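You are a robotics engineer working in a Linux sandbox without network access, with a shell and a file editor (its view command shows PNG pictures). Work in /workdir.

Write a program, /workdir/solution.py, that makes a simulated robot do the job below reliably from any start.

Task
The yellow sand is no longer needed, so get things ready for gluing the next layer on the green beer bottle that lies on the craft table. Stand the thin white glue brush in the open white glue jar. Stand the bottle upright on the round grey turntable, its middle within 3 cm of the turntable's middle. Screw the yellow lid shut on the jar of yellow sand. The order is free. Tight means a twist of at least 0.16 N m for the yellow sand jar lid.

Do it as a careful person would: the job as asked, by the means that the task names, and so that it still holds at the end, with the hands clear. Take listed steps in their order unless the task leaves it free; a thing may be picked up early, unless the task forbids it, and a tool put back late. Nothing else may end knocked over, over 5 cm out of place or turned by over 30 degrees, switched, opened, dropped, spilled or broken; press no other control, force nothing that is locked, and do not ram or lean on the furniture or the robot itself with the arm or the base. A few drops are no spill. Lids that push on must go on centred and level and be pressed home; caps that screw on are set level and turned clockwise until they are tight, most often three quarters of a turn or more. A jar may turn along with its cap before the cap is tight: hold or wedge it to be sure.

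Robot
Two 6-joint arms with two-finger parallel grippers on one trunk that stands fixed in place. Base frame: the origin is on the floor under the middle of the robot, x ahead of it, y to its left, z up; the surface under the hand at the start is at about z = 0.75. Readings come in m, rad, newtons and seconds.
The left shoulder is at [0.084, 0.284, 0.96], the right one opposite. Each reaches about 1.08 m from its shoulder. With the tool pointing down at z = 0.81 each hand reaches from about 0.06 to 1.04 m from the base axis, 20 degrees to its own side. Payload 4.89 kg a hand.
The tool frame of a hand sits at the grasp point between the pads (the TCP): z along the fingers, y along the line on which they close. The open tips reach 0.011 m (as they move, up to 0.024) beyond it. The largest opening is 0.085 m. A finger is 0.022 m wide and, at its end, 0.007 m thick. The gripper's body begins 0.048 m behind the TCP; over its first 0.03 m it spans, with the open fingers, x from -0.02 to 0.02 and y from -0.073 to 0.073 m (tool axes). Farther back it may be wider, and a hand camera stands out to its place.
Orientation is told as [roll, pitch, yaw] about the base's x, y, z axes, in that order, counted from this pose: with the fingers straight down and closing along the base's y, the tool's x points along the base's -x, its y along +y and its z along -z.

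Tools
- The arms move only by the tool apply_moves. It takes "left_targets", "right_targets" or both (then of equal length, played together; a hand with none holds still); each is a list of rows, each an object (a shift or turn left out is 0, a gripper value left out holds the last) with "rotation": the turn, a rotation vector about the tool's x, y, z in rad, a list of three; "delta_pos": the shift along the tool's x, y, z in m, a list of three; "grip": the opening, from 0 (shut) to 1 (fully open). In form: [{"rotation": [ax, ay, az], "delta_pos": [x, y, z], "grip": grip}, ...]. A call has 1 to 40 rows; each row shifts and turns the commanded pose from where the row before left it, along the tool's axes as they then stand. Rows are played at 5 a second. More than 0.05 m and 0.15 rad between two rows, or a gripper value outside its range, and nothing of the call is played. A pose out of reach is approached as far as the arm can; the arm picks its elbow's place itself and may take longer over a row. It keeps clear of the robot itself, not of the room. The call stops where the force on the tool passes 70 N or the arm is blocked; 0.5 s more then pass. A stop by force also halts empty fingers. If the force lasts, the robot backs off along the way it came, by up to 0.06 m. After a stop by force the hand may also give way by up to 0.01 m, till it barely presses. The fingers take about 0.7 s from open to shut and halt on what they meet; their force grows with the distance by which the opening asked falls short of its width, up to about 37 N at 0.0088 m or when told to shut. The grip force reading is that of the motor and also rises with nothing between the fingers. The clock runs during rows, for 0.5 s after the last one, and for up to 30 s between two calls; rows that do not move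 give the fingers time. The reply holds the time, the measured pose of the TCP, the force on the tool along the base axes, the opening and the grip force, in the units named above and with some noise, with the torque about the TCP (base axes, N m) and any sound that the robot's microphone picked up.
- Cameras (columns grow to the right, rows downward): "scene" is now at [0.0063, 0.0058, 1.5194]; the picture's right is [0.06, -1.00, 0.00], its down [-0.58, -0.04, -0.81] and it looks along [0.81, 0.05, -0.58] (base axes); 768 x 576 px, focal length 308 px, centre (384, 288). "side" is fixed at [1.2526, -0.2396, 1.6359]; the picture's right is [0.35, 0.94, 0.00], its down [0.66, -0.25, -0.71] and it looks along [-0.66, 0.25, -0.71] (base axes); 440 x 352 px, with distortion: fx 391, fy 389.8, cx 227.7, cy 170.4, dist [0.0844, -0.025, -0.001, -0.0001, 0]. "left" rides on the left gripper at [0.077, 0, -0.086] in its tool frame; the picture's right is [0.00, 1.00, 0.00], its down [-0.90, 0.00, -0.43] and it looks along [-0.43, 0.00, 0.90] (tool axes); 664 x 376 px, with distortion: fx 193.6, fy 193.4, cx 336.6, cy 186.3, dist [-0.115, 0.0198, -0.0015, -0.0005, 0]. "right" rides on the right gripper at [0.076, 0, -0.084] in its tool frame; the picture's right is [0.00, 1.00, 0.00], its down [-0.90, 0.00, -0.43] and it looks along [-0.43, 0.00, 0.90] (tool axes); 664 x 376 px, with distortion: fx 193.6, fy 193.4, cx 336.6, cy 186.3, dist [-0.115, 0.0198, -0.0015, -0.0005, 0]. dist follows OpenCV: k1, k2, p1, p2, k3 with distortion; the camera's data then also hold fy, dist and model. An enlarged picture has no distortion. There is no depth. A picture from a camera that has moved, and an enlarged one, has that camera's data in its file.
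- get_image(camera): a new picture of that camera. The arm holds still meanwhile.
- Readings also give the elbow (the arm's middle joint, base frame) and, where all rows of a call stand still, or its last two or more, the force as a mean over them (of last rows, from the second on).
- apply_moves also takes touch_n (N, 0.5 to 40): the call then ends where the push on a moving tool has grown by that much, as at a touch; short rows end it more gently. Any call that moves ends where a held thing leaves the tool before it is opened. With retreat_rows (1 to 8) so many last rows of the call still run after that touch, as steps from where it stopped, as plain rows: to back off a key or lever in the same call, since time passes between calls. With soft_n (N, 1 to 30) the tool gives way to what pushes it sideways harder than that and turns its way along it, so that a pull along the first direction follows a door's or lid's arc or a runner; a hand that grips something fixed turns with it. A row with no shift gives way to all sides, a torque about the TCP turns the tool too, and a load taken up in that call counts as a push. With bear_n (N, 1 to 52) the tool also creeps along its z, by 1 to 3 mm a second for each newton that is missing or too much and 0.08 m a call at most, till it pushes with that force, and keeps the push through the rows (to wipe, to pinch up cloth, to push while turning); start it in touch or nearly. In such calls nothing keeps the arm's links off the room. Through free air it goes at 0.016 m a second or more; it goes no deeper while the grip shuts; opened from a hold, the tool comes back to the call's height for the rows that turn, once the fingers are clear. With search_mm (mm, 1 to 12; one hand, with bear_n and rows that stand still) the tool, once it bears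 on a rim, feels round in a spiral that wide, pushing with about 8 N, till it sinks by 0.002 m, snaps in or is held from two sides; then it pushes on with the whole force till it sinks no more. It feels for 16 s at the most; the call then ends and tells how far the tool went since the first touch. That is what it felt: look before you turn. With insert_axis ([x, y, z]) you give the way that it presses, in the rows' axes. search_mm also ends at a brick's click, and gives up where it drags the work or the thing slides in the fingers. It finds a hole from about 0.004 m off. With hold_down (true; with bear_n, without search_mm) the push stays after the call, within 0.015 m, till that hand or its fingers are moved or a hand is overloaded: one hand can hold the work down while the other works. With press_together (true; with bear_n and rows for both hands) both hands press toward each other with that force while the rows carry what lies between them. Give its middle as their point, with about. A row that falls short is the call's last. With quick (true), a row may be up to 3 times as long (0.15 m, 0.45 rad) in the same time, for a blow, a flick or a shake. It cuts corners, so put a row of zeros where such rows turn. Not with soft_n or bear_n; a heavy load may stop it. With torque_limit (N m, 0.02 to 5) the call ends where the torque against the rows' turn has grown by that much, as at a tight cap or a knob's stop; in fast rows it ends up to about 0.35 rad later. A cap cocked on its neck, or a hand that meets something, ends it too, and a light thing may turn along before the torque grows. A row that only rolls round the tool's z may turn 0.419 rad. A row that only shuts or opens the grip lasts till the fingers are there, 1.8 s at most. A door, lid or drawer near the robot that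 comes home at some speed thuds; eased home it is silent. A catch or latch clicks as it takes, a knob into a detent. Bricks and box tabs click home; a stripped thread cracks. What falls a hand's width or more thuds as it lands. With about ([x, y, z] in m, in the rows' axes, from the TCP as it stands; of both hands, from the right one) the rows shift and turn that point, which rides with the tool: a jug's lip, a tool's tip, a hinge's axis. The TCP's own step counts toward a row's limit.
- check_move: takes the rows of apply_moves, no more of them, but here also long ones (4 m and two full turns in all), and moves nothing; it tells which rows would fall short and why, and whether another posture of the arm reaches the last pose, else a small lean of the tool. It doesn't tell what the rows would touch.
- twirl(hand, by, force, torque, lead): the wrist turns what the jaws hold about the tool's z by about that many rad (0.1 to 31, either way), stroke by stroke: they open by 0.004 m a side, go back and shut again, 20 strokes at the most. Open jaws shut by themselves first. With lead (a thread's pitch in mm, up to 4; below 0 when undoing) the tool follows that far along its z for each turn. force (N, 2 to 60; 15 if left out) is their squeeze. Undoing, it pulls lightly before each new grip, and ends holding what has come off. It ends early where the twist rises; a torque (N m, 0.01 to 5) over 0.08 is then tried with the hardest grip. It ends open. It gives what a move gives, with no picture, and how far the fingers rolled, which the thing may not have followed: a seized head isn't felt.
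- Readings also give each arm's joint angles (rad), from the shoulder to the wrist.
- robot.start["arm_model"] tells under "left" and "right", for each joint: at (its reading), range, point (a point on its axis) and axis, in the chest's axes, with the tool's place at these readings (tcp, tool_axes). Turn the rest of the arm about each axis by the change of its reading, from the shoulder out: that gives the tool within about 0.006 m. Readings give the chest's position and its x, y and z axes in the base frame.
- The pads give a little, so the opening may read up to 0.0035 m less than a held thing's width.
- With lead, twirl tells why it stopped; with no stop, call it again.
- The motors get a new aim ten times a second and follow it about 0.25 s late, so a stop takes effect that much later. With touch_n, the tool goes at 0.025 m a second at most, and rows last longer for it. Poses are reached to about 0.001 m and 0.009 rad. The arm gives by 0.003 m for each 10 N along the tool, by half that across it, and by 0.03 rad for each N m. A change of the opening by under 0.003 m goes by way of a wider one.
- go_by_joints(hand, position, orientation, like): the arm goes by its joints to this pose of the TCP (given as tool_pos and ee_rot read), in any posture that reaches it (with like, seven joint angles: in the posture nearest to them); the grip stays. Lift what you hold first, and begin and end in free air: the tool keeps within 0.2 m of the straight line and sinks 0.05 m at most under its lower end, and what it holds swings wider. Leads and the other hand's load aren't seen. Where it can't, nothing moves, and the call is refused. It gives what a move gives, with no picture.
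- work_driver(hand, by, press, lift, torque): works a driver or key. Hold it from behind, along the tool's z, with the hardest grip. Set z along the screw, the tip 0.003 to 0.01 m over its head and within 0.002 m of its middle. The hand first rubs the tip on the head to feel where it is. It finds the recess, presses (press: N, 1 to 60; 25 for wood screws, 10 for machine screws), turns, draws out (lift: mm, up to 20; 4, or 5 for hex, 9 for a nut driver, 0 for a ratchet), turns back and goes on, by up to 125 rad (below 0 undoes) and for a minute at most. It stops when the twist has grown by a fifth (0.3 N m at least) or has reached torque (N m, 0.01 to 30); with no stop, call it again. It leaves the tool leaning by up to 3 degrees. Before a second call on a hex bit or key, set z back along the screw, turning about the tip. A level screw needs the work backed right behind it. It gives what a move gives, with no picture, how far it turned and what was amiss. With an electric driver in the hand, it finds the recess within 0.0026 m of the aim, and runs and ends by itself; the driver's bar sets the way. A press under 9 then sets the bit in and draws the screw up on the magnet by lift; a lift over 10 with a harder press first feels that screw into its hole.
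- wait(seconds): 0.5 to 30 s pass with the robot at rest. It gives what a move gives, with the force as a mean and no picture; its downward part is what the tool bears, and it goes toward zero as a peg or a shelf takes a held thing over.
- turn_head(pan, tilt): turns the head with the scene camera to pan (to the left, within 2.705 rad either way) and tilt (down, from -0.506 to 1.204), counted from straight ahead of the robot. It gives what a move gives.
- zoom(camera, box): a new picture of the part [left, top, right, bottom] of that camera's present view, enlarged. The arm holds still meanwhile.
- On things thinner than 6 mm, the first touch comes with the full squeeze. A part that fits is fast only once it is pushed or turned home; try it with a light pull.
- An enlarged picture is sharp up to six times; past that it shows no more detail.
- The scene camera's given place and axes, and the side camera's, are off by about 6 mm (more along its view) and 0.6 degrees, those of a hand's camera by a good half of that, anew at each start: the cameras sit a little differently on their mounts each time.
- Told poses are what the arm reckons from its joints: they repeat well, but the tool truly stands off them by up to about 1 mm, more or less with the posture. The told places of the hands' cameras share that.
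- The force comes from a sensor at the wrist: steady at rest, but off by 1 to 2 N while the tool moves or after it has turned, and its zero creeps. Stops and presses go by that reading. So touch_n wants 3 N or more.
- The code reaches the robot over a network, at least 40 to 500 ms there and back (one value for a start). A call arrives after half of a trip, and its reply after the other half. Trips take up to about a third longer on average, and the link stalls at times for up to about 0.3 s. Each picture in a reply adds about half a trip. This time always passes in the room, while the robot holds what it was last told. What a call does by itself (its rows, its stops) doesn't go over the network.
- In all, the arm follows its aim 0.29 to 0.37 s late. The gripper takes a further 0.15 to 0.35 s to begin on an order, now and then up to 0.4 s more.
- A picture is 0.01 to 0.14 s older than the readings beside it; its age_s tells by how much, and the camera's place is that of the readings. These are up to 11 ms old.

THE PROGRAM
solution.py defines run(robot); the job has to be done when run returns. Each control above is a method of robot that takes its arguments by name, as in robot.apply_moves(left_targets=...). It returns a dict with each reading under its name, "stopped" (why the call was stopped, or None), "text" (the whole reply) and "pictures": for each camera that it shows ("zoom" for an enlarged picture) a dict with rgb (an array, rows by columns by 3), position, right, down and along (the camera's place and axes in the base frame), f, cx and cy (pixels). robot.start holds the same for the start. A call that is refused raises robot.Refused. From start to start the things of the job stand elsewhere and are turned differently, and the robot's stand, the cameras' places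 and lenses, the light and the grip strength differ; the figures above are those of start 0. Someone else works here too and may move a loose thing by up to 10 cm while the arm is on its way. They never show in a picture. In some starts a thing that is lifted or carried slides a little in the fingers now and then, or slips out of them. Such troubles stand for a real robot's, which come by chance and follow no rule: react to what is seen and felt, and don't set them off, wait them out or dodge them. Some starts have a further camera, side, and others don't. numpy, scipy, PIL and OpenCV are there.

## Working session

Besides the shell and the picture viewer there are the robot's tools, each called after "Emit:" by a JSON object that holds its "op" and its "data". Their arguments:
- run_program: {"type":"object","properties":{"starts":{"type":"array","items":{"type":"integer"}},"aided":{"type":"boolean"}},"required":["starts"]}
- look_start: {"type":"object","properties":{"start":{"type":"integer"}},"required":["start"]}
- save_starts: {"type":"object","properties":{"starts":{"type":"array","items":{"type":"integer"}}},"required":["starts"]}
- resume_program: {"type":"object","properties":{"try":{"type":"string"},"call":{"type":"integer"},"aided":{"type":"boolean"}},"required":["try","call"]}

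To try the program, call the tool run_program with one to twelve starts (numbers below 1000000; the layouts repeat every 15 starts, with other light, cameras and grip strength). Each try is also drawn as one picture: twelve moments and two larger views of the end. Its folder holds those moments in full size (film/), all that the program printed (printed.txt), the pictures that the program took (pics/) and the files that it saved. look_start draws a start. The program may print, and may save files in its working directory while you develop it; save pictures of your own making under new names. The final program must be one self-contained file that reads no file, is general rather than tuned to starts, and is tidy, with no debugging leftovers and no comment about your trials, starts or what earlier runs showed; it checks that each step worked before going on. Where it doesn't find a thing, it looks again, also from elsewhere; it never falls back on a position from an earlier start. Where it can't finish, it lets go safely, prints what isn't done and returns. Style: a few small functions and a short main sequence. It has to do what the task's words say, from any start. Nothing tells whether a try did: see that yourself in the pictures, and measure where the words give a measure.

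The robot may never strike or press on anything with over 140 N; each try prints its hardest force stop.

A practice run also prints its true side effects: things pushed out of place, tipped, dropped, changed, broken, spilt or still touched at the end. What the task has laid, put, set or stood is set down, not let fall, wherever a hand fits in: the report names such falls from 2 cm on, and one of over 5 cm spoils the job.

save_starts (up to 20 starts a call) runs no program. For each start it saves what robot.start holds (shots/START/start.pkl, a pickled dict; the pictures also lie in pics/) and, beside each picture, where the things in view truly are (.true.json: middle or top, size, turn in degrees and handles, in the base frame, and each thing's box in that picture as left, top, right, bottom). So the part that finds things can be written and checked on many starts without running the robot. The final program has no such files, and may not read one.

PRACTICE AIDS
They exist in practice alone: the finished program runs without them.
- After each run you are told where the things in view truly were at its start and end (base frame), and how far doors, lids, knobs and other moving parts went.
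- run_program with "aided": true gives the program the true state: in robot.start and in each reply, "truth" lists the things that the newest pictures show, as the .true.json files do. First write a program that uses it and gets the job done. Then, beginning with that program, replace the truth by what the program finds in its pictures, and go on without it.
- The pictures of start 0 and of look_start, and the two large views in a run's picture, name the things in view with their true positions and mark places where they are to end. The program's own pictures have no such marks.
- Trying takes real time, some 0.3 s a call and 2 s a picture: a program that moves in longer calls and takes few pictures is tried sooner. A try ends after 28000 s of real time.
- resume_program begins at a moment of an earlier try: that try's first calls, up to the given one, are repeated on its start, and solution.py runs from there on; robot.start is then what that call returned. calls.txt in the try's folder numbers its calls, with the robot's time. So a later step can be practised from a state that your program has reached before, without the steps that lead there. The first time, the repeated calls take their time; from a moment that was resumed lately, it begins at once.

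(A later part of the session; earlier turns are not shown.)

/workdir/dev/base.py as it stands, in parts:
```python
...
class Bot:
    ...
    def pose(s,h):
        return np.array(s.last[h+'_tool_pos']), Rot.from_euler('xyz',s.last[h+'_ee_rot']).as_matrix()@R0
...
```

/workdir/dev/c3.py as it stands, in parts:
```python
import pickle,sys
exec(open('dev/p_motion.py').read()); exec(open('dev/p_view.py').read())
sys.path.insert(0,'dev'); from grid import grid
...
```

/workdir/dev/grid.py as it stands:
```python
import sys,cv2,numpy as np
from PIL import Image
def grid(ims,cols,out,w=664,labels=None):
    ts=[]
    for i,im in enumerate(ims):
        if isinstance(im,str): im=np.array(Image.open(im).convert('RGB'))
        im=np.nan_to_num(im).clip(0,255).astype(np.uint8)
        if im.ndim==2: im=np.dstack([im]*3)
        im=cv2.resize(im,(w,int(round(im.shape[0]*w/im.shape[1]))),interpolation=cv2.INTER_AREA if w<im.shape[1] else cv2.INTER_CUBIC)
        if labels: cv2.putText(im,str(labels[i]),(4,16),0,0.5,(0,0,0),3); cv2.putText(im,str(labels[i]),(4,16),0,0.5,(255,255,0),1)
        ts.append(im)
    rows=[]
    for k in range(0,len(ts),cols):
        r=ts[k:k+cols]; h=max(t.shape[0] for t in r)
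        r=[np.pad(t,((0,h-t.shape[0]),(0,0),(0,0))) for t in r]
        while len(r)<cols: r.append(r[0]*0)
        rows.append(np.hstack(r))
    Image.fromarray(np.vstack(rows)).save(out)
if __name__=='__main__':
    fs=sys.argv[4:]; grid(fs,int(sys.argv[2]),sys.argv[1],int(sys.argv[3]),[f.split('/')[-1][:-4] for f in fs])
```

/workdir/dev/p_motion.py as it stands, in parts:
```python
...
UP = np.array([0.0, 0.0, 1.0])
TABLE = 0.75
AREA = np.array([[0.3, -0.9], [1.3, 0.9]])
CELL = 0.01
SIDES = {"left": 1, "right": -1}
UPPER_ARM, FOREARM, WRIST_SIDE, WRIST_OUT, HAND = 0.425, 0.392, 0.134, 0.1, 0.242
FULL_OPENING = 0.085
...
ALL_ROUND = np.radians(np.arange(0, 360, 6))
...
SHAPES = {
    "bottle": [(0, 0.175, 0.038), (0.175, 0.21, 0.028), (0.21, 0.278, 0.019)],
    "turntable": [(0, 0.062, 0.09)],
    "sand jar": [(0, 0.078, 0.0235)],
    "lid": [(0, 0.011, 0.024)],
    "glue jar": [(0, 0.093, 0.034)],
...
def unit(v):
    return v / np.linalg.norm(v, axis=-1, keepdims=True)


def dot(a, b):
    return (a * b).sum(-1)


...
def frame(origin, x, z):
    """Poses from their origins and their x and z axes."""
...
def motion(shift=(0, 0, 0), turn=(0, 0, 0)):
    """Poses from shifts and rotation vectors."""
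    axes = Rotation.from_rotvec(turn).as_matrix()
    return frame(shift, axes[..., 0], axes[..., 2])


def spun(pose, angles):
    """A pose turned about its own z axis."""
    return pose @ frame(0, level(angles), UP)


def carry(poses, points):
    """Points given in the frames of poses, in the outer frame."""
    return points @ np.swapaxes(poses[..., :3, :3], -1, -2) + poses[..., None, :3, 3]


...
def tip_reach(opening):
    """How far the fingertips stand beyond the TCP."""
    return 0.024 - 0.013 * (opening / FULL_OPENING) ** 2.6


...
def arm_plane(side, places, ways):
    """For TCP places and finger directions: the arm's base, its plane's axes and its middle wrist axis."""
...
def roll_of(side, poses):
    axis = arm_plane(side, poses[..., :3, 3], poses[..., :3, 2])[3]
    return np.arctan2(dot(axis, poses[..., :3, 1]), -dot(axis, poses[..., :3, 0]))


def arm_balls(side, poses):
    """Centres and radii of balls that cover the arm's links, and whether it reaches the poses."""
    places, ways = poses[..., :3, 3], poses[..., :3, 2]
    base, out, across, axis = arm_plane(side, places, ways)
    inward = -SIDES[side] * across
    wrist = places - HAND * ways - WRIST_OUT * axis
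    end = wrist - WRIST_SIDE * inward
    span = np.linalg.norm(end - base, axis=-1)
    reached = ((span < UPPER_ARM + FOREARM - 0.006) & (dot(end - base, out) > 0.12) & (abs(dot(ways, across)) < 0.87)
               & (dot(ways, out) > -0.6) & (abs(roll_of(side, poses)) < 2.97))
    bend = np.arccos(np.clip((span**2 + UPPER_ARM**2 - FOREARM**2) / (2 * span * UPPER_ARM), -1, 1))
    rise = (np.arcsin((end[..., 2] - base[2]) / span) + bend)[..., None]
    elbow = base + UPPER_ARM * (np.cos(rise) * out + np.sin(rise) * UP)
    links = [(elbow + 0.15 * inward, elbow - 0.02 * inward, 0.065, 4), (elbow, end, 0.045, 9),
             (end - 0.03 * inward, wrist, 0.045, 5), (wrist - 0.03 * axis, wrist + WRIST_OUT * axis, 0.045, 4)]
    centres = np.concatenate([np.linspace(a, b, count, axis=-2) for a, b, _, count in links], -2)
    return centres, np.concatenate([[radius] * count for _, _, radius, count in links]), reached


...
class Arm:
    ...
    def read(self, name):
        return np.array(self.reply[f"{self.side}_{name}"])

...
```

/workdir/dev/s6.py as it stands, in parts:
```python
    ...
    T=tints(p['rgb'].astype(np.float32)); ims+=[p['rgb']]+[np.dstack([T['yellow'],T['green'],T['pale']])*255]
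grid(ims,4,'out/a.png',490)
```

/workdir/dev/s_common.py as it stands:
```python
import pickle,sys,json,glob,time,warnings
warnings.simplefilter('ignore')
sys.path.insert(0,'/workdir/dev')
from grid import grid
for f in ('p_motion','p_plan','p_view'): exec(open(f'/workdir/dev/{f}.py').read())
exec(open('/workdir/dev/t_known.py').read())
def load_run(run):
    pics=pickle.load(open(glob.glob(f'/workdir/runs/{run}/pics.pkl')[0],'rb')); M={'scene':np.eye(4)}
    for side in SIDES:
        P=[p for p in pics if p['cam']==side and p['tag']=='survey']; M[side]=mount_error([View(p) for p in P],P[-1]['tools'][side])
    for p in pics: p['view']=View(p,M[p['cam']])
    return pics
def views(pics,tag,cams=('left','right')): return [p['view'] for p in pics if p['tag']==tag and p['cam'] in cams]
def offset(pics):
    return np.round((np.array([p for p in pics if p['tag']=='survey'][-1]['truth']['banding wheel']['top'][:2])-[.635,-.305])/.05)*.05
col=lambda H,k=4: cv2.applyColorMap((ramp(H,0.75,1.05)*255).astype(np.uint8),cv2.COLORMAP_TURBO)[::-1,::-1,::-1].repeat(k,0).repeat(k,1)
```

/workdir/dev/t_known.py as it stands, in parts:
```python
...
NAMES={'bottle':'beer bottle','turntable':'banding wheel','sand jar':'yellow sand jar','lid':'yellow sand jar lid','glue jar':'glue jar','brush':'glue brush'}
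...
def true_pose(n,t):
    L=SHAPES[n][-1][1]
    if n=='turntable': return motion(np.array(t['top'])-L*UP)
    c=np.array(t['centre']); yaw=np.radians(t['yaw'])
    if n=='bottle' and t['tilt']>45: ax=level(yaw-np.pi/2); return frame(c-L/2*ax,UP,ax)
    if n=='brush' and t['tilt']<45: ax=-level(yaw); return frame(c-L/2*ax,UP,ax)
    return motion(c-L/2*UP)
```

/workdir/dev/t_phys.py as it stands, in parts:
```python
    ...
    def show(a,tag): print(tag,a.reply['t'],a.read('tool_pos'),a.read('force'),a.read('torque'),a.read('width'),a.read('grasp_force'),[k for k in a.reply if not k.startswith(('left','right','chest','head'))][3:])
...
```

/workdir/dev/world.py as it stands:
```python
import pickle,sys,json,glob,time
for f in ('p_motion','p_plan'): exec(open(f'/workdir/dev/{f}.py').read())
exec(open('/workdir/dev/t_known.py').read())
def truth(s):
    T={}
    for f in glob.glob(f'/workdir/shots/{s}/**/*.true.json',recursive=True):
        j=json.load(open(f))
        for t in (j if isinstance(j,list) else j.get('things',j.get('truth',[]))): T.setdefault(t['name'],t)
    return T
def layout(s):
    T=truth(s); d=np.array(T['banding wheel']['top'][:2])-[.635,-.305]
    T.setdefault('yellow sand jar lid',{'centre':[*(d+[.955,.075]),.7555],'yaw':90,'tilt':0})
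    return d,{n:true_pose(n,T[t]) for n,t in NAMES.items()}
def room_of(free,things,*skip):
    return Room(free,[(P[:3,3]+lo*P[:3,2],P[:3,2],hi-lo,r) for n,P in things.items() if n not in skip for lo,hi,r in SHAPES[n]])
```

```bash
cd /workdir; python - <<'E'
import pickle,glob
o=pickle.load(open(sorted(glob.glob('runs/*/reach.pkl'))[-1],'rb'))
for p,t in o[:4]: print(t[:700]); print()
E
```

```text
right hand would fall short: row 22, 23, 24, 25, 26 (row 22: the arm would meet the robot's body; short by 0.006 m and 0.0 rad; no clear posture reaches the last pose from here; it does with the tool turned by [0.175, 0.157, 0.105] rad about the base axes)

right hand would fall short: row 10, 11, 12, 13, 14, 15, 16, 17, 18, 19, 20, 21, 22, 23, 24, 25, 26 (row 10: joint 4 at its end (1 is at the shoulder); short by 0.009 m and 0.017 rad; no clear posture reaches the last pose from here)

right hand would fall short: row 19, 20, 21, 22, 23, 24, 25, 26 (row 19: the arm would meet the robot's body; short by 0.015 m and 0.0 rad; no clear posture reaches the last pose from here; it does with the tool turned by [-0.017, 0.401, 0.332] rad about the base axes)

every row is in reach
```

```bash
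cd /workdir; python - <<'E'
exec(open('dev/s_common.py').read())
import re
o=pickle.load(open(sorted(glob.glob('runs/*/reach.pkl'))[-1],'rb')); side='right'; R=[]
for poses,t in o:
    m=re.search(r'\(row (\d+): ([^;]*)',t)
    if not m: continue
    P=poses[int(m[1])-1]
    base,out,across,axis=arm_plane(side,P[:3,3],P[:3,2]); wrist=P[:3,3]-HAND*P[:3,2]-WRIST_OUT*axis; end=wrist+WRIST_SIDE*SIDES[side]*across
    R.append((m[2][:22],round(np.linalg.norm(end-base),3),round(dot(end-base,out),3),round((end-base)[2],3),round(wrist[0],3),round(end[0],3),round(dot(P[:3,2],across),2),round(P[2,2],2),int(m[1])))
R.sort()
from collections import Counter; print(Counter(r[0] for r in R))
for r in R[::2]: print(*r)
E
```

```text
Counter({'the arm would meet the': 50, 'joint 4 at its end (1 ': 7, "the arm can't take tha": 1})
joint 4 at its end (1  0.155 0.14 -0.069 0.245 0.129 0.88 -0.15 13
joint 4 at its end (1  0.251 0.209 -0.14 0.305 0.25 0.84 -0.15 11
joint 4 at its end (1  0.279 0.241 -0.142 0.333 0.283 0.68 -0.15 8
joint 4 at its end (1  0.289 0.251 -0.143 0.323 0.31 0.24 -0.15 8
the arm would meet the 0.123 0.121 0.022 0.24 0.146 0.77 -0.43 13
the arm would meet the 0.132 0.119 0.057 0.237 0.152 0.38 -0.43 14
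the arm would meet the 0.134 0.122 0.056 0.196 0.182 0.26 -0.43 16
the arm would meet the 0.138 0.137 -0.02 0.247 0.177 0.84 -0.15 14
the arm would meet the 0.14 0.135 0.035 0.235 0.111 0.9 -0.43 15
the arm would meet the 0.142 0.123 0.071 0.119 0.173 -0.26 -0.64 22
the arm would meet the 0.143 0.124 0.07 0.22 0.178 0.75 -0.43 16
the arm would meet the 0.143 0.142 0.017 0.246 0.187 0.6 -0.64 14
the arm would meet the 0.144 0.139 0.04 0.252 0.15 0.72 -0.64 14
the arm would meet the 0.146 0.107 0.1 0.221 0.151 0.5 -0.84 19
the arm would meet the 0.147 0.089 0.117 0.105 0.145 -0.41 -0.3 22
the arm would meet the 0.148 0.082 0.122 0.195 0.133 0.31 -0.64 17
the arm would meet the 0.149 0.148 -0.023 0.197 0.207 0.22 -0.15 17
the arm would meet the 0.152 0.06 0.14 0.199 0.1 0.76 -0.64 19
the arm would meet the 0.159 0.136 -0.082 0.242 0.182 0.9 -0.3 15
the arm would meet the 0.212 0.148 0.152 0.183 0.049 0.72 -0.3 22
the arm would meet the 0.228 -0.018 0.227 0.183 0.055 0.84 -0.3 18
the arm would meet the 0.244 0.033 0.241 0.196 0.074 0.91 -0.3 16
the arm would meet the 0.266 0.265 -0.02 0.22 0.288 -0.85 -0.15 16
the arm would meet the 0.277 0.147 0.235 0.08 0.17 -0.89 -0.3 24
the arm would meet the 0.31 0.005 0.309 0.185 0.062 0.45 -0.84 23
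the arm would meet the 0.315 0.023 0.315 0.189 0.071 0.48 -0.84 22
the arm would meet the 0.338 -0.007 0.338 0.176 0.057 0.61 -0.64 20
the arm would meet the 0.365 -0.022 0.364 0.171 0.05 0.73 -0.64 20
the arm would meet the 0.384 -0.012 0.384 0.181 0.056 0.76 -0.64 20
```

```bash
cd /workdir; python - <<'E'
s=open('dev/p_motion.py').read()
old=s[s.index("    reached = ((span <"):s.index("    links = [")]
new='''    bend = np.arccos(np.clip((span**2 + UPPER_ARM**2 - FOREARM**2) / (2 * span * UPPER_ARM), -1, 1))
    rise = (np.arcsin((end[..., 2] - base[2]) / span) + bend)[..., None]
    elbow = base + UPPER_ARM * (np.cos(rise) * out + np.sin(rise) * UP)
    kink = np.arctan2(axis[..., 2], dot(axis, out)) - np.arctan2((end - elbow)[..., 2], dot(end - elbow, out))
    reached = ((span < UPPER_ARM + FOREARM - 0.006) & (dot(end - base, out) > 0.18) & (wrist[..., 0] > 0.24) & (kink < 3.1)
               & (abs(dot(ways, across)) < 0.87) & (dot(ways, out) > -0.6) & (abs(roll_of(side, poses)) < 2.97))
'''
s=s.replace(old,new); open('dev/p_motion.py','w').write(s)
exec(open('dev/s_common.py').read())
import re
o=pickle.load(open(sorted(glob.glob('runs/*/reach.pkl'))[-1],'rb')); D=[]
for poses,t in o:
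    m=re.search(r'\(row (\d+): ([^;]*)',t); real=int(m[1])-1 if m else 26
    ok=arm_balls('right',np.array(poses))[2]; mine=np.argmin(ok) if not ok.all() else 26
    D.append(int(real-mine))
print(sorted(D))
E
cat dev/l4.py; python dev/l4.py
```

```text
[1, 2, 2, 2, 2, 2, 2, 2, 2, 2, 2, 3, 3, 3, 3, 3, 3, 3, 3, 3, 3, 3, 4, 5, 5, 6, 6, 6, 6, 6, 6, 7, 7, 7, 7, 7, 7, 7, 7, 7, 8, 8, 8, 8, 8, 8, 8, 8, 8, 9, 9, 10, 10, 10, 11, 11, 12, 12, 12, 12, 13, 13, 14, 14, 15, 20, 21, 21, 21, 24]
exec(open('/workdir/dev/world.py').read())
def desc(room,name,pose,goal,drop):
    t=time.time()
    try: side,g,st=plan_transfer(room,name,pose,goal,drop)
    except Trouble: return f'{name}: NONE'
    k=[i for i,h in enumerate(HOLDS[name]) if h is g][0]; b,e=best_release(room,side,name,goal,g,drop)
    return f'{name}: {side[0]}{k} {best_grasp(room,side,name,pose,g)[0]*1000:.0f}/{b*1000:.0f} az{np.degrees(np.arctan2(e[1,2],e[0,2])):.0f} {time.time()-t:.1f}s'
for s in range(15):
    d,th=layout(s); free=free_of(known_heights(d))
    print(s,d,desc(room_of(free,th,'bottle'),'bottle',th['bottle'],motion(.062*UP)@th['turntable'],0.05),'|',desc(room_of(free,th,'lid'),'lid',th['lid'],motion(.073*UP)@th['sand jar'],0.04),'|',desc(room_of(free,th,'brush','bottle'),'brush',th['brush'],motion(.004*UP)@th['glue jar'],0.12))Traceback (most recent call last):
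  File "/workdir/dev/l4.py", line 10, in <module>
    print(s,d,desc(room_of(free,th,'bottle'),'bottle',th['bottle'],motion(.062*UP)@th['turntable'],0.05),'|',desc(room_of(free,th,'lid'),'lid',th['lid'],motion(.073*UP)@th['sand jar'],0.04),'|',desc(room_of(free,th,'brush','bottle'),'brush',th['brush'],motion(.004*UP)@th['glue jar'],0.12))
              ~~~~^^^^^^^^^^^^^^^^^^^^^^^^^^^^^^^^^^^^^^^^^^^^^^^^^^^^^^^^^^^^^^^^^^^^^^^^^^^^^^^^^^^^^^
  File "/workdir/dev/l4.py", line 4, in desc
    try: side,g,st=plan_transfer(room,name,pose,goal,drop)
                   ~~~~~~~~~~~~~^^^^^^^^^^^^^^^^^^^^^^^^^^
  File "<string>", line 66, in plan_transfer
TypeError: unhashable type: 'numpy.ndarray'
```

```bash
cd /workdir; cat > dev/p_view.py <<'E'


# ---------------------------------------------------------------- pictures

def ramp(values, low, high):
    return np.clip((values - low) / (high - low), 0, 1)


def grid_of(reach, cell):
    """The x and y of the cells of a square about the origin."""
    steps = np.arange(-round(reach / cell), round(reach / cell) + 1) * cell
    return np.meshgrid(steps, steps)


class View:
    """A picture without distortion, with its camera's lens and pose (x to the right, y down, z ahead)."""

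    def __init__(self, picture, mount=np.eye(4)):
        f, centre = picture["f"], (picture["cx"] - 0.5, picture["cy"] - 0.5)
        self.lens = np.array([[f, 0, centre[0]], [0, picture.get("fy", f), centre[1]], [0, 0, 1]])
        self.rgb = cv2.undistort(picture["rgb"], self.lens, np.array(picture.get("dist", [0.0] * 5))).astype(np.float32)
        self.pose = frame(picture["position"], unit(picture["right"]), unit(picture["along"])) @ mount

    @cached_property
    def tints(self):
        """How far each pixel is of the colours that tell things from the wooden table, from 0 to 1."""
        red, green, blue = np.moveaxis(np.log(self.rgb + 8), -1, 0)
        warm, sunny, light = red - green, green - blue, self.rgb.max(-1)
        return {"yellow": ramp(sunny, 0.62, 1.0) * ramp(warm, -0.15, -0.03) * ramp(warm, 0.55, 0.4),
                "green": ramp(sunny - 2 * warm, 0.35, 0.8) * ramp(sunny, 0.1, 0.35),
                "pale": ramp(abs(warm) + abs(sunny), 0.8, 0.25) * ramp(light, 50, 90),
                "dark": ramp(light, 255, 0)}

    def project(self, points):
        rays = carry(self.lens @ np.linalg.inv(self.pose)[:3], points)
        return rays[..., :2] / rays[..., 2:]

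    def flat(self, image, plane, reach, cell):
        """An image of this view, drawn on a square about the origin of a pose's x-y plane; NaN where it isn't seen."""
        half = round(reach / cell)
        cells = [[cell, 0, -cell * half], [0, cell, -cell * half], [0, 0, 0], [0, 0, 1]]
        return cv2.warpPerspective(image, self.lens @ (np.linalg.inv(self.pose) @ plane @ cells)[:3], (2 * half + 1,) * 2,
                                   flags=cv2.INTER_LINEAR | cv2.WARP_INVERSE_MAP, borderValue=(np.nan,) * 4)


def finger_edges():
    """Points (tool frame) on the outline of the open fingers as the hand's camera sees it, and the ways outward."""
    half, tip = FULL_OPENING / 2, tip_reach(FULL_OPENING)
    edges = [((-0.007, half, tip), (0.007, half, tip), (0, 0, 1)),
             ((0.01, half + 0.002, tip - 0.001), (0.01, half + 0.005, tip - 0.001), (0, 0, 1)),
             ((-0.011, half, -0.022), (-0.011, half, 0.006), (-1, 0, 0)),
             ((0.011, half + 0.007, 0.002), (0.011, half + 0.007, 0.007), (0, 1, 0))]
    points = np.concatenate([np.linspace(a, b, 8) * (1, sign, 1) for a, b, _ in edges for sign in (-1, 1)])
    return points, np.repeat([np.multiply(way, (1, sign, 1)) for *_, way in edges for sign in (-1, 1)], 8, 0)


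def mount_error(views, tool):
    """A hand camera's shift on its mount, from where the dark fingers show in views of which the last is at this tool pose."""
    bright = np.max([view.rgb.max(-1) for view in views], 0)
    points, ways = finger_edges()
    shift = np.zeros(3)
    for step in (0.003, 0.0015, 0.0007, 0.0003, 0.0001):
        shifts = shift + step * np.array(list(product(range(-5, 6), repeat=3)))
        pixels = (views[-1].project(carry(tool, points + sign * max(step, 0.0008) * ways) - shifts[:, None]) for sign in (-1, 1))
        inner, outer = (ndimage.map_coordinates(bright, part.T[::-1], order=1) for part in pixels)
        shift = shifts[np.argmax((outer - inner).mean(0))]
    return motion(shift @ views[-1].pose[:3, :3])


def stereo(a, b, reach=0.56, cell=0.0025):
    """Points on the edges that two views from the same height show."""
    eye, step = a.pose[:3, 3], b.pose[:3, 3] - a.pose[:3, 3]
    plane = frame([eye[0] + 0.05, eye[1], TABLE], unit(step * [1, 1, 0]), UP)
    logs = [view.flat(np.log(view.rgb + 40), plane, reach, cell) for view in (a, b)]
    images = [np.nan_to_num(120 * (log - 3.6)).astype(np.uint8) for log in logs]
    matcher = cv2.StereoSGBM_create(-48, 128, 5, P1=200, P2=1200, disp12MaxDiff=1, preFilterCap=31, uniquenessRatio=15,
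                                    speckleWindowSize=20, speckleRange=1)
    shifts = matcher.compute(*(np.pad(image, ((0, 0), (80, 48), (0, 0))) for image in images))[:, 80:-48] / 16 * cell
    edges = abs(cv2.Sobel(cv2.GaussianBlur(logs[0], (0, 0), 0.8), -1, 1, 0, scale=1 / 8)).max(-1) > 0.018
    x, y, shifts = (values[edges & (shifts > 0)] for values in (*grid_of(reach, cell), shifts))
    points = carry(plane, np.stack([x, y, 0 * x], -1))
    return points + (eye - points) * (shifts / (shifts + np.linalg.norm(step)))[:, None]


def height_map(pairs):
    """The height of what stands on each cell of the area, where at least three pairs of views agree on it."""
    levels = TABLE + np.arange(0, 0.36, CELL)
    axes = [np.arange(low, high, CELL) for low, high in AREA.T] + [levels]
    bins = [np.append(axis, axis[-1] + CELL) - CELL / 2 for axis in axes]
    votes = sum(ndimage.maximum_filter1d(np.histogramdd(stereo(*pair), bins)[0] >= 2, 3).astype(int) for pair in pairs)
    return ((votes >= 3) * levels).max(-1)


# ---------------------------------------------------------------- finding things

def disc(radius, hole=0):
    return lambda x, y: (np.hypot(x, y) < radius) & (np.hypot(x, y) >= hole)


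def bars(*parts):
    """The outline of cylinders (from, to, radius) that lie along x."""
    return lambda x, y: np.any([(low < x) & (x < high) & (abs(y) < radius) for low, high, radius in parts], 0)


def lying(name):
    """A lying thing's pose, in a frame on the table under its middle."""
    return frame([-SHAPES[name][-1][1] / 2, 0, SHAPES[name][0][2]], UP, np.array([1, 0, 0]))


# A look is a thing's pose in a frame on its support, and marks: a tint that fills an outline at some height in that frame.
Look = namedtuple("Look", "pose marks size")
SAND = ("yellow", 0.022, disc(0.02))
LOOKS = {
    "turntable": Look(np.eye(4), [("pale", 0.062, disc(0.09))], 0.09),
    "glue jar": Look(np.eye(4), [("pale", 0.09, disc(0.028)), ("pale", 0.06, disc(0.034)), ("pale", 0.02, disc(0.034))], 0.034),
    "open jar": Look(np.eye(4), [("pale", 0.078, disc(0.022, 0.018)), SAND], 0.024),
    "lid": Look(np.eye(4), [("yellow", 0.011, disc(0.024))], 0.024),
    "capped jar": Look(np.eye(4), [("yellow", 0.083, disc(0.024)), SAND], 0.024),
    "lying bottle": Look(lying("bottle"), [("green", 0.037, bars((-0.13, 0.04, 0.032), (0.04, 0.07, 0.022), (0.07, 0.135, 0.013)))], 0.14),
    "standing bottle": Look(np.eye(4), [("green", height, disc(0.032)) for height in (0.02, 0.08, 0.14)], 0.034),
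    "lying brush": Look(lying("brush"), [("pale", 0.004, bars((-0.0915, 0.0915, 0.0035))), ("dark", 0.004, bars((-0.075, -0.05, 0.004)))], 0.095),
}


def edge_filter(outline, size, cell, heading):
    """Weights that compare what lies just inside an outline with what lies just outside."""
    x, y = grid_of(size + 6 * cell, cell)
    inside = outline(x * np.cos(heading) + y * np.sin(heading), y * np.cos(heading) - x * np.sin(heading)).astype(np.float32)
    weights = inside - cv2.GaussianBlur(inside, (0, 0), 2.0)
    return weights / weights.clip(0).sum()


def find(views, look, plane, reach, cell, headings=(0.0,)):
    """How well, from 0 to 1, and at which pose views show a look on a square of a plane."""
    border = round(look.size / cell) + 6
    layers = []
    for tint, height, _ in look.marks:
        flats = np.array([view.flat(view.tints[tint], plane @ motion(height * UP), reach + border * cell, cell) for view in views])
        layers.append(np.nansum(flats, 0) / np.maximum(np.isfinite(flats).sum(0), len(views) / 6, dtype=np.float32))
    x, y = grid_of(reach, cell)
    finds = []
    for heading in headings:
        fits = [cv2.filter2D(layer, -1, edge_filter(outline, look.size, cell, heading)) for layer, (*_, outline) in zip(layers, look.marks)]
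        fit = np.prod(np.clip(fits, 0, 1), 0)[border:-border, border:-border] ** (1 / len(fits))
        best = np.argmax(fit)
        finds.append((fit.flat[best], plane @ spun(motion([x.flat[best], y.flat[best], 0]), np.array(heading)) @ look.pose))
    return max(finds, key=lambda found: found[0])
E
python - <<'E'
s=open('/workdir/dev/s_common.py').read()
s+='''
ALLRUNS=['017_start24']+[f'018_start{s}' for s in (30,31,33,34,35,36,40,42)]
def err(name,P,truth):
    Q=true_pose(name,truth[NAMES[name]]); L=SHAPES[name][-1][1]
    d=(carry(P,np.array([L/2*UP]))-carry(Q,np.array([L/2*UP])))[0]
    if abs(Q[2,2])<0.5: return f"al{d@Q[:3,2]*1000:+.1f} lat{d@Q[:3,1]*1000:+.1f} h{np.degrees(np.arctan2(P[:3,2]@Q[:3,1],P[:3,2]@Q[:3,2])):+.1f}"
    return f"{d[0]*1000:+.1f},{d[1]*1000:+.1f}"
'''
open('/workdir/dev/s_common.py','w').write(s)
E
cat > dev/s7.py <<'E'
exec(open('/workdir/dev/s_common.py').read())
OF={'turntable':'turntable','glue jar':'glue jar','open jar':'sand jar','lid':'lid','capped jar':'sand jar','lying bottle':'bottle','standing bottle':'bottle','lying brush':'brush'}
for run in ALLRUNS:
    pics=load_run(run)
    for tag in ('survey','final'):
        V=views(pics,tag)
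        if not V: continue
        T=[p for p in pics if p['tag']==tag][-1]['truth']; t=time.time(); out=[]
        for k,look in LOOKS.items():
            base=motion([0.8,0,TABLE+(0.062 if k=='standing bottle' else 0)])
            sc,P=find(V,look,base,0.7,0.003,np.radians(np.arange(0,360,3)) if k=='lying brush' else ALL_ROUND if 'lying' in k else (0.,))
            e=err(OF[k],P,T) if NAMES[OF[k]] in T else '?'
            out.append(f"{k[:9]} {sc:.2f} ({e if len(e)<24 and np.linalg.norm((P-true_pose(OF[k],T[NAMES[OF[k]]]))[:3,3])<0.03 else 'X'})")
        print(run[9:],tag[0],' '.join(out),f'{time.time()-t:.0f}s')
E
python dev/s7.py
```

```text
Traceback (most recent call last):
  File "/workdir/dev/s7.py", line 13, in <module>
    out.append(f"{k[:9]} {sc:.2f} ({e if len(e)<24 and np.linalg.norm((P-true_pose(OF[k],T[NAMES[OF[k]]]))[:3,3])<0.03 else 'X'})")
                                                                                         ~^^^^^^^^^^^^^^
KeyError: 'yellow sand jar lid'
```

```bash
cd /workdir; python - <<'E'
s=open('dev/s_common.py').read()
s=s.replace("    for p in pics: p['view']=View(p,M[p['cam']])\n","    for p in pics: p['view']=View(p,M[p['cam']]); p['truth'].setdefault('yellow sand jar lid',{'centre':[*(offset(pics)+[.955,.075]),.7555],'yaw':90,'tilt':0})\n")
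open('dev/s_common.py','w').write(s)
E
python dev/s7.py
```

```text
24 s turntable 0.44 (+0.0,+0.0) glue jar 0.27 (+0.0,+3.0) open jar 0.21 (+0.0,+0.0) lid 0.37 (-5.0,-2.0) capped ja 0.09 (+3.0,+3.0) lying bot 0.41 (al-0.1 lat-3.6 h+2.0) standing  0.06 (X) lying bru 0.26 (al+2.2 lat+0.5 h+2.0) 23s
24 f turntable 0.36 (+0.0,+0.0) glue jar 0.25 (+0.0,+3.0) open jar 0.20 (+0.0,+0.0) lid 0.37 (-5.0,-2.0) capped ja 0.10 (+3.0,+3.0) lying bot 0.13 (X) standing  0.24 (-5.0,+2.0) lying bru 0.11 (X) 22s
30 s turntable 0.52 (+0.0,-1.0) glue jar 0.27 (+0.0,-1.0) open jar 0.11 (-1.0,-3.0) lid 0.28 (-5.0,-6.0) capped ja 0.08 (X) lying bot 0.41 (al+1.6 lat-2.5 h+2.0) standing  0.06 (X) lying bru 0.30 (al+4.4 lat+0.5 h+1.0) 21s
30 f turntable 0.44 (+0.0,-1.0) glue jar 0.26 (+0.0,-4.0) open jar 0.03 (X) lid 0.18 (X) capped ja 0.10 (-8.0,+0.0) lying bot 0.11 (X) standing  0.21 (-1.0,+0.0) lying bru 0.20 (X) 20s
31 s turntable 0.50 (-1.0,+1.0) glue jar 0.27 (-1.0,+1.0) open jar 0.21 (-5.0,+1.0) lid 0.40 (-3.0,+2.0) capped ja 0.05 (X) lying bot 0.40 (al-0.3 lat-1.4 h+2.0) standing  0.07 (X) lying bru 0.25 (al+3.2 lat-0.1 h+1.0) 20s
33 s turntable 0.47 (+0.0,+2.0) glue jar 0.28 (+0.0,+2.0) open jar 0.21 (+1.0,-2.0) lid 0.34 (-5.0,+0.0) capped ja 0.10 (+4.0,+1.0) lying bot 0.44 (al+4.1 lat-1.0 h+2.0) standing  0.07 (X) lying bru 0.25 (al+4.4 lat+0.5 h+1.0) 21s
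33 f turntable 0.40 (+0.0,+2.0) glue jar 0.27 (+0.0,+2.0) open jar 0.03 (X) lid 0.22 (X) capped ja 0.17 (+0.0,-7.0) lying bot 0.11 (X) standing  0.23 (-2.0,-2.0) lying bru 0.19 (X) 21s
34 s turntable 0.53 (+2.0,-2.0) glue jar 0.28 (-1.0,-5.0) open jar 0.27 (-1.0,-2.0) lid 0.43 (-3.0,-4.0) capped ja 0.08 (+2.0,+1.0) lying bot 0.41 (al-7.0 lat-2.0 h+2.0) standing  0.07 (X) lying bru 0.30 (al+1.4 lat+3.8 h+1.0) 20s
35 s turntable 0.43 (+0.0,-1.0) glue jar 0.26 (+0.0,-1.0) open jar 0.18 (+0.0,-3.0) lid 0.38 (-2.0,-3.0) capped ja 0.08 (+3.0,-6.0) lying bot 0.42 (al-2.5 lat-1.6 h+2.0) standing  0.06 (X) lying bru 0.24 (al+1.6 lat+1.5 h+1.0) 20s
36 s turntable 0.48 (+0.0,-2.0) glue jar 0.26 (+0.0,-2.0) open jar 0.20 (-1.0,-3.0) lid 0.41 (-5.0,-1.0) capped ja 0.08 (+5.0,-3.0) lying bot 0.40 (al+3.3 lat-1.5 h+2.0) standing  0.06 (X) lying bru 0.29 (al-3.2 lat+0.1 h+1.0) 20s
36 f turntable 0.40 (+0.0,-2.0) glue jar 0.25 (+0.0,-2.0) open jar 0.03 (X) lid 0.20 (X) capped ja 0.18 (-1.0,-1.0) lying bot 0.12 (X) standing  0.20 (-3.0,-1.0) lying bru 0.17 (X) 21s
40 s turntable 0.45 (+2.0,+1.0) glue jar 0.26 (+2.0,+1.0) open jar 0.16 (+0.0,-1.0) lid 0.28 (X) capped ja 0.05 (+6.0,-4.0) lying bot 0.45 (al-1.9 lat+1.2 h+2.0) standing  0.07 (X) lying bru 0.26 (al+4.2 lat+2.7 h+1.0) 20s
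42 s turntable 0.49 (-1.0,+0.0) glue jar 0.27 (+2.0,+3.0) open jar 0.24 (-1.0,-0.0) lid 0.35 (-3.0,+1.0) capped ja 0.11 (+2.0,+3.0) lying bot 0.45 (al+1.4 lat-0.3 h+2.0) standing  0.07 (X) lying bru 0.31 (al+0.0 lat+0.0 h-0.0) 20s
```

```bash
cd /workdir; cat > dev/s8.py <<'E'
exec(open('/workdir/dev/s_common.py').read())
def layer(V,tint,h,c=(0.78,0.1),reach=0.45,cell=0.002):
    F=np.array([v.flat(v.tints[tint] if tint else v.rgb,motion([*c,TABLE+h]),reach,cell) for v in V]); return np.swapaxes(np.nanmean(F,0),0,1)[::-1,::-1][60:-50]
ims=[];lab=[]
for run,tag,h in (('018_start40','survey',0.006),('018_start30','final',0.078),('018_start30','final',0.004)):
    V=views(load_run(run),tag); ims+=[layer(V,None,h),np.dstack([layer(V,t,h) for t in('yellow','green','pale')])*255]; lab+=[run+tag,h]
    if h==0.004: print(find(V,LOOKS['lying brush'],motion([.8,0,TABLE]),0.7,0.003,ALL_ROUND)[1][:3,3],find(V,LOOKS['lid'],motion([.8,0,TABLE]),0.7,0.003)[1][:3,3])
grid(ims,2,'out/a.png',800,lab)
E
python dev/s8.py
```

```text
[0.326 0.113 0.754] [0.872 0.105 0.75 ]
```

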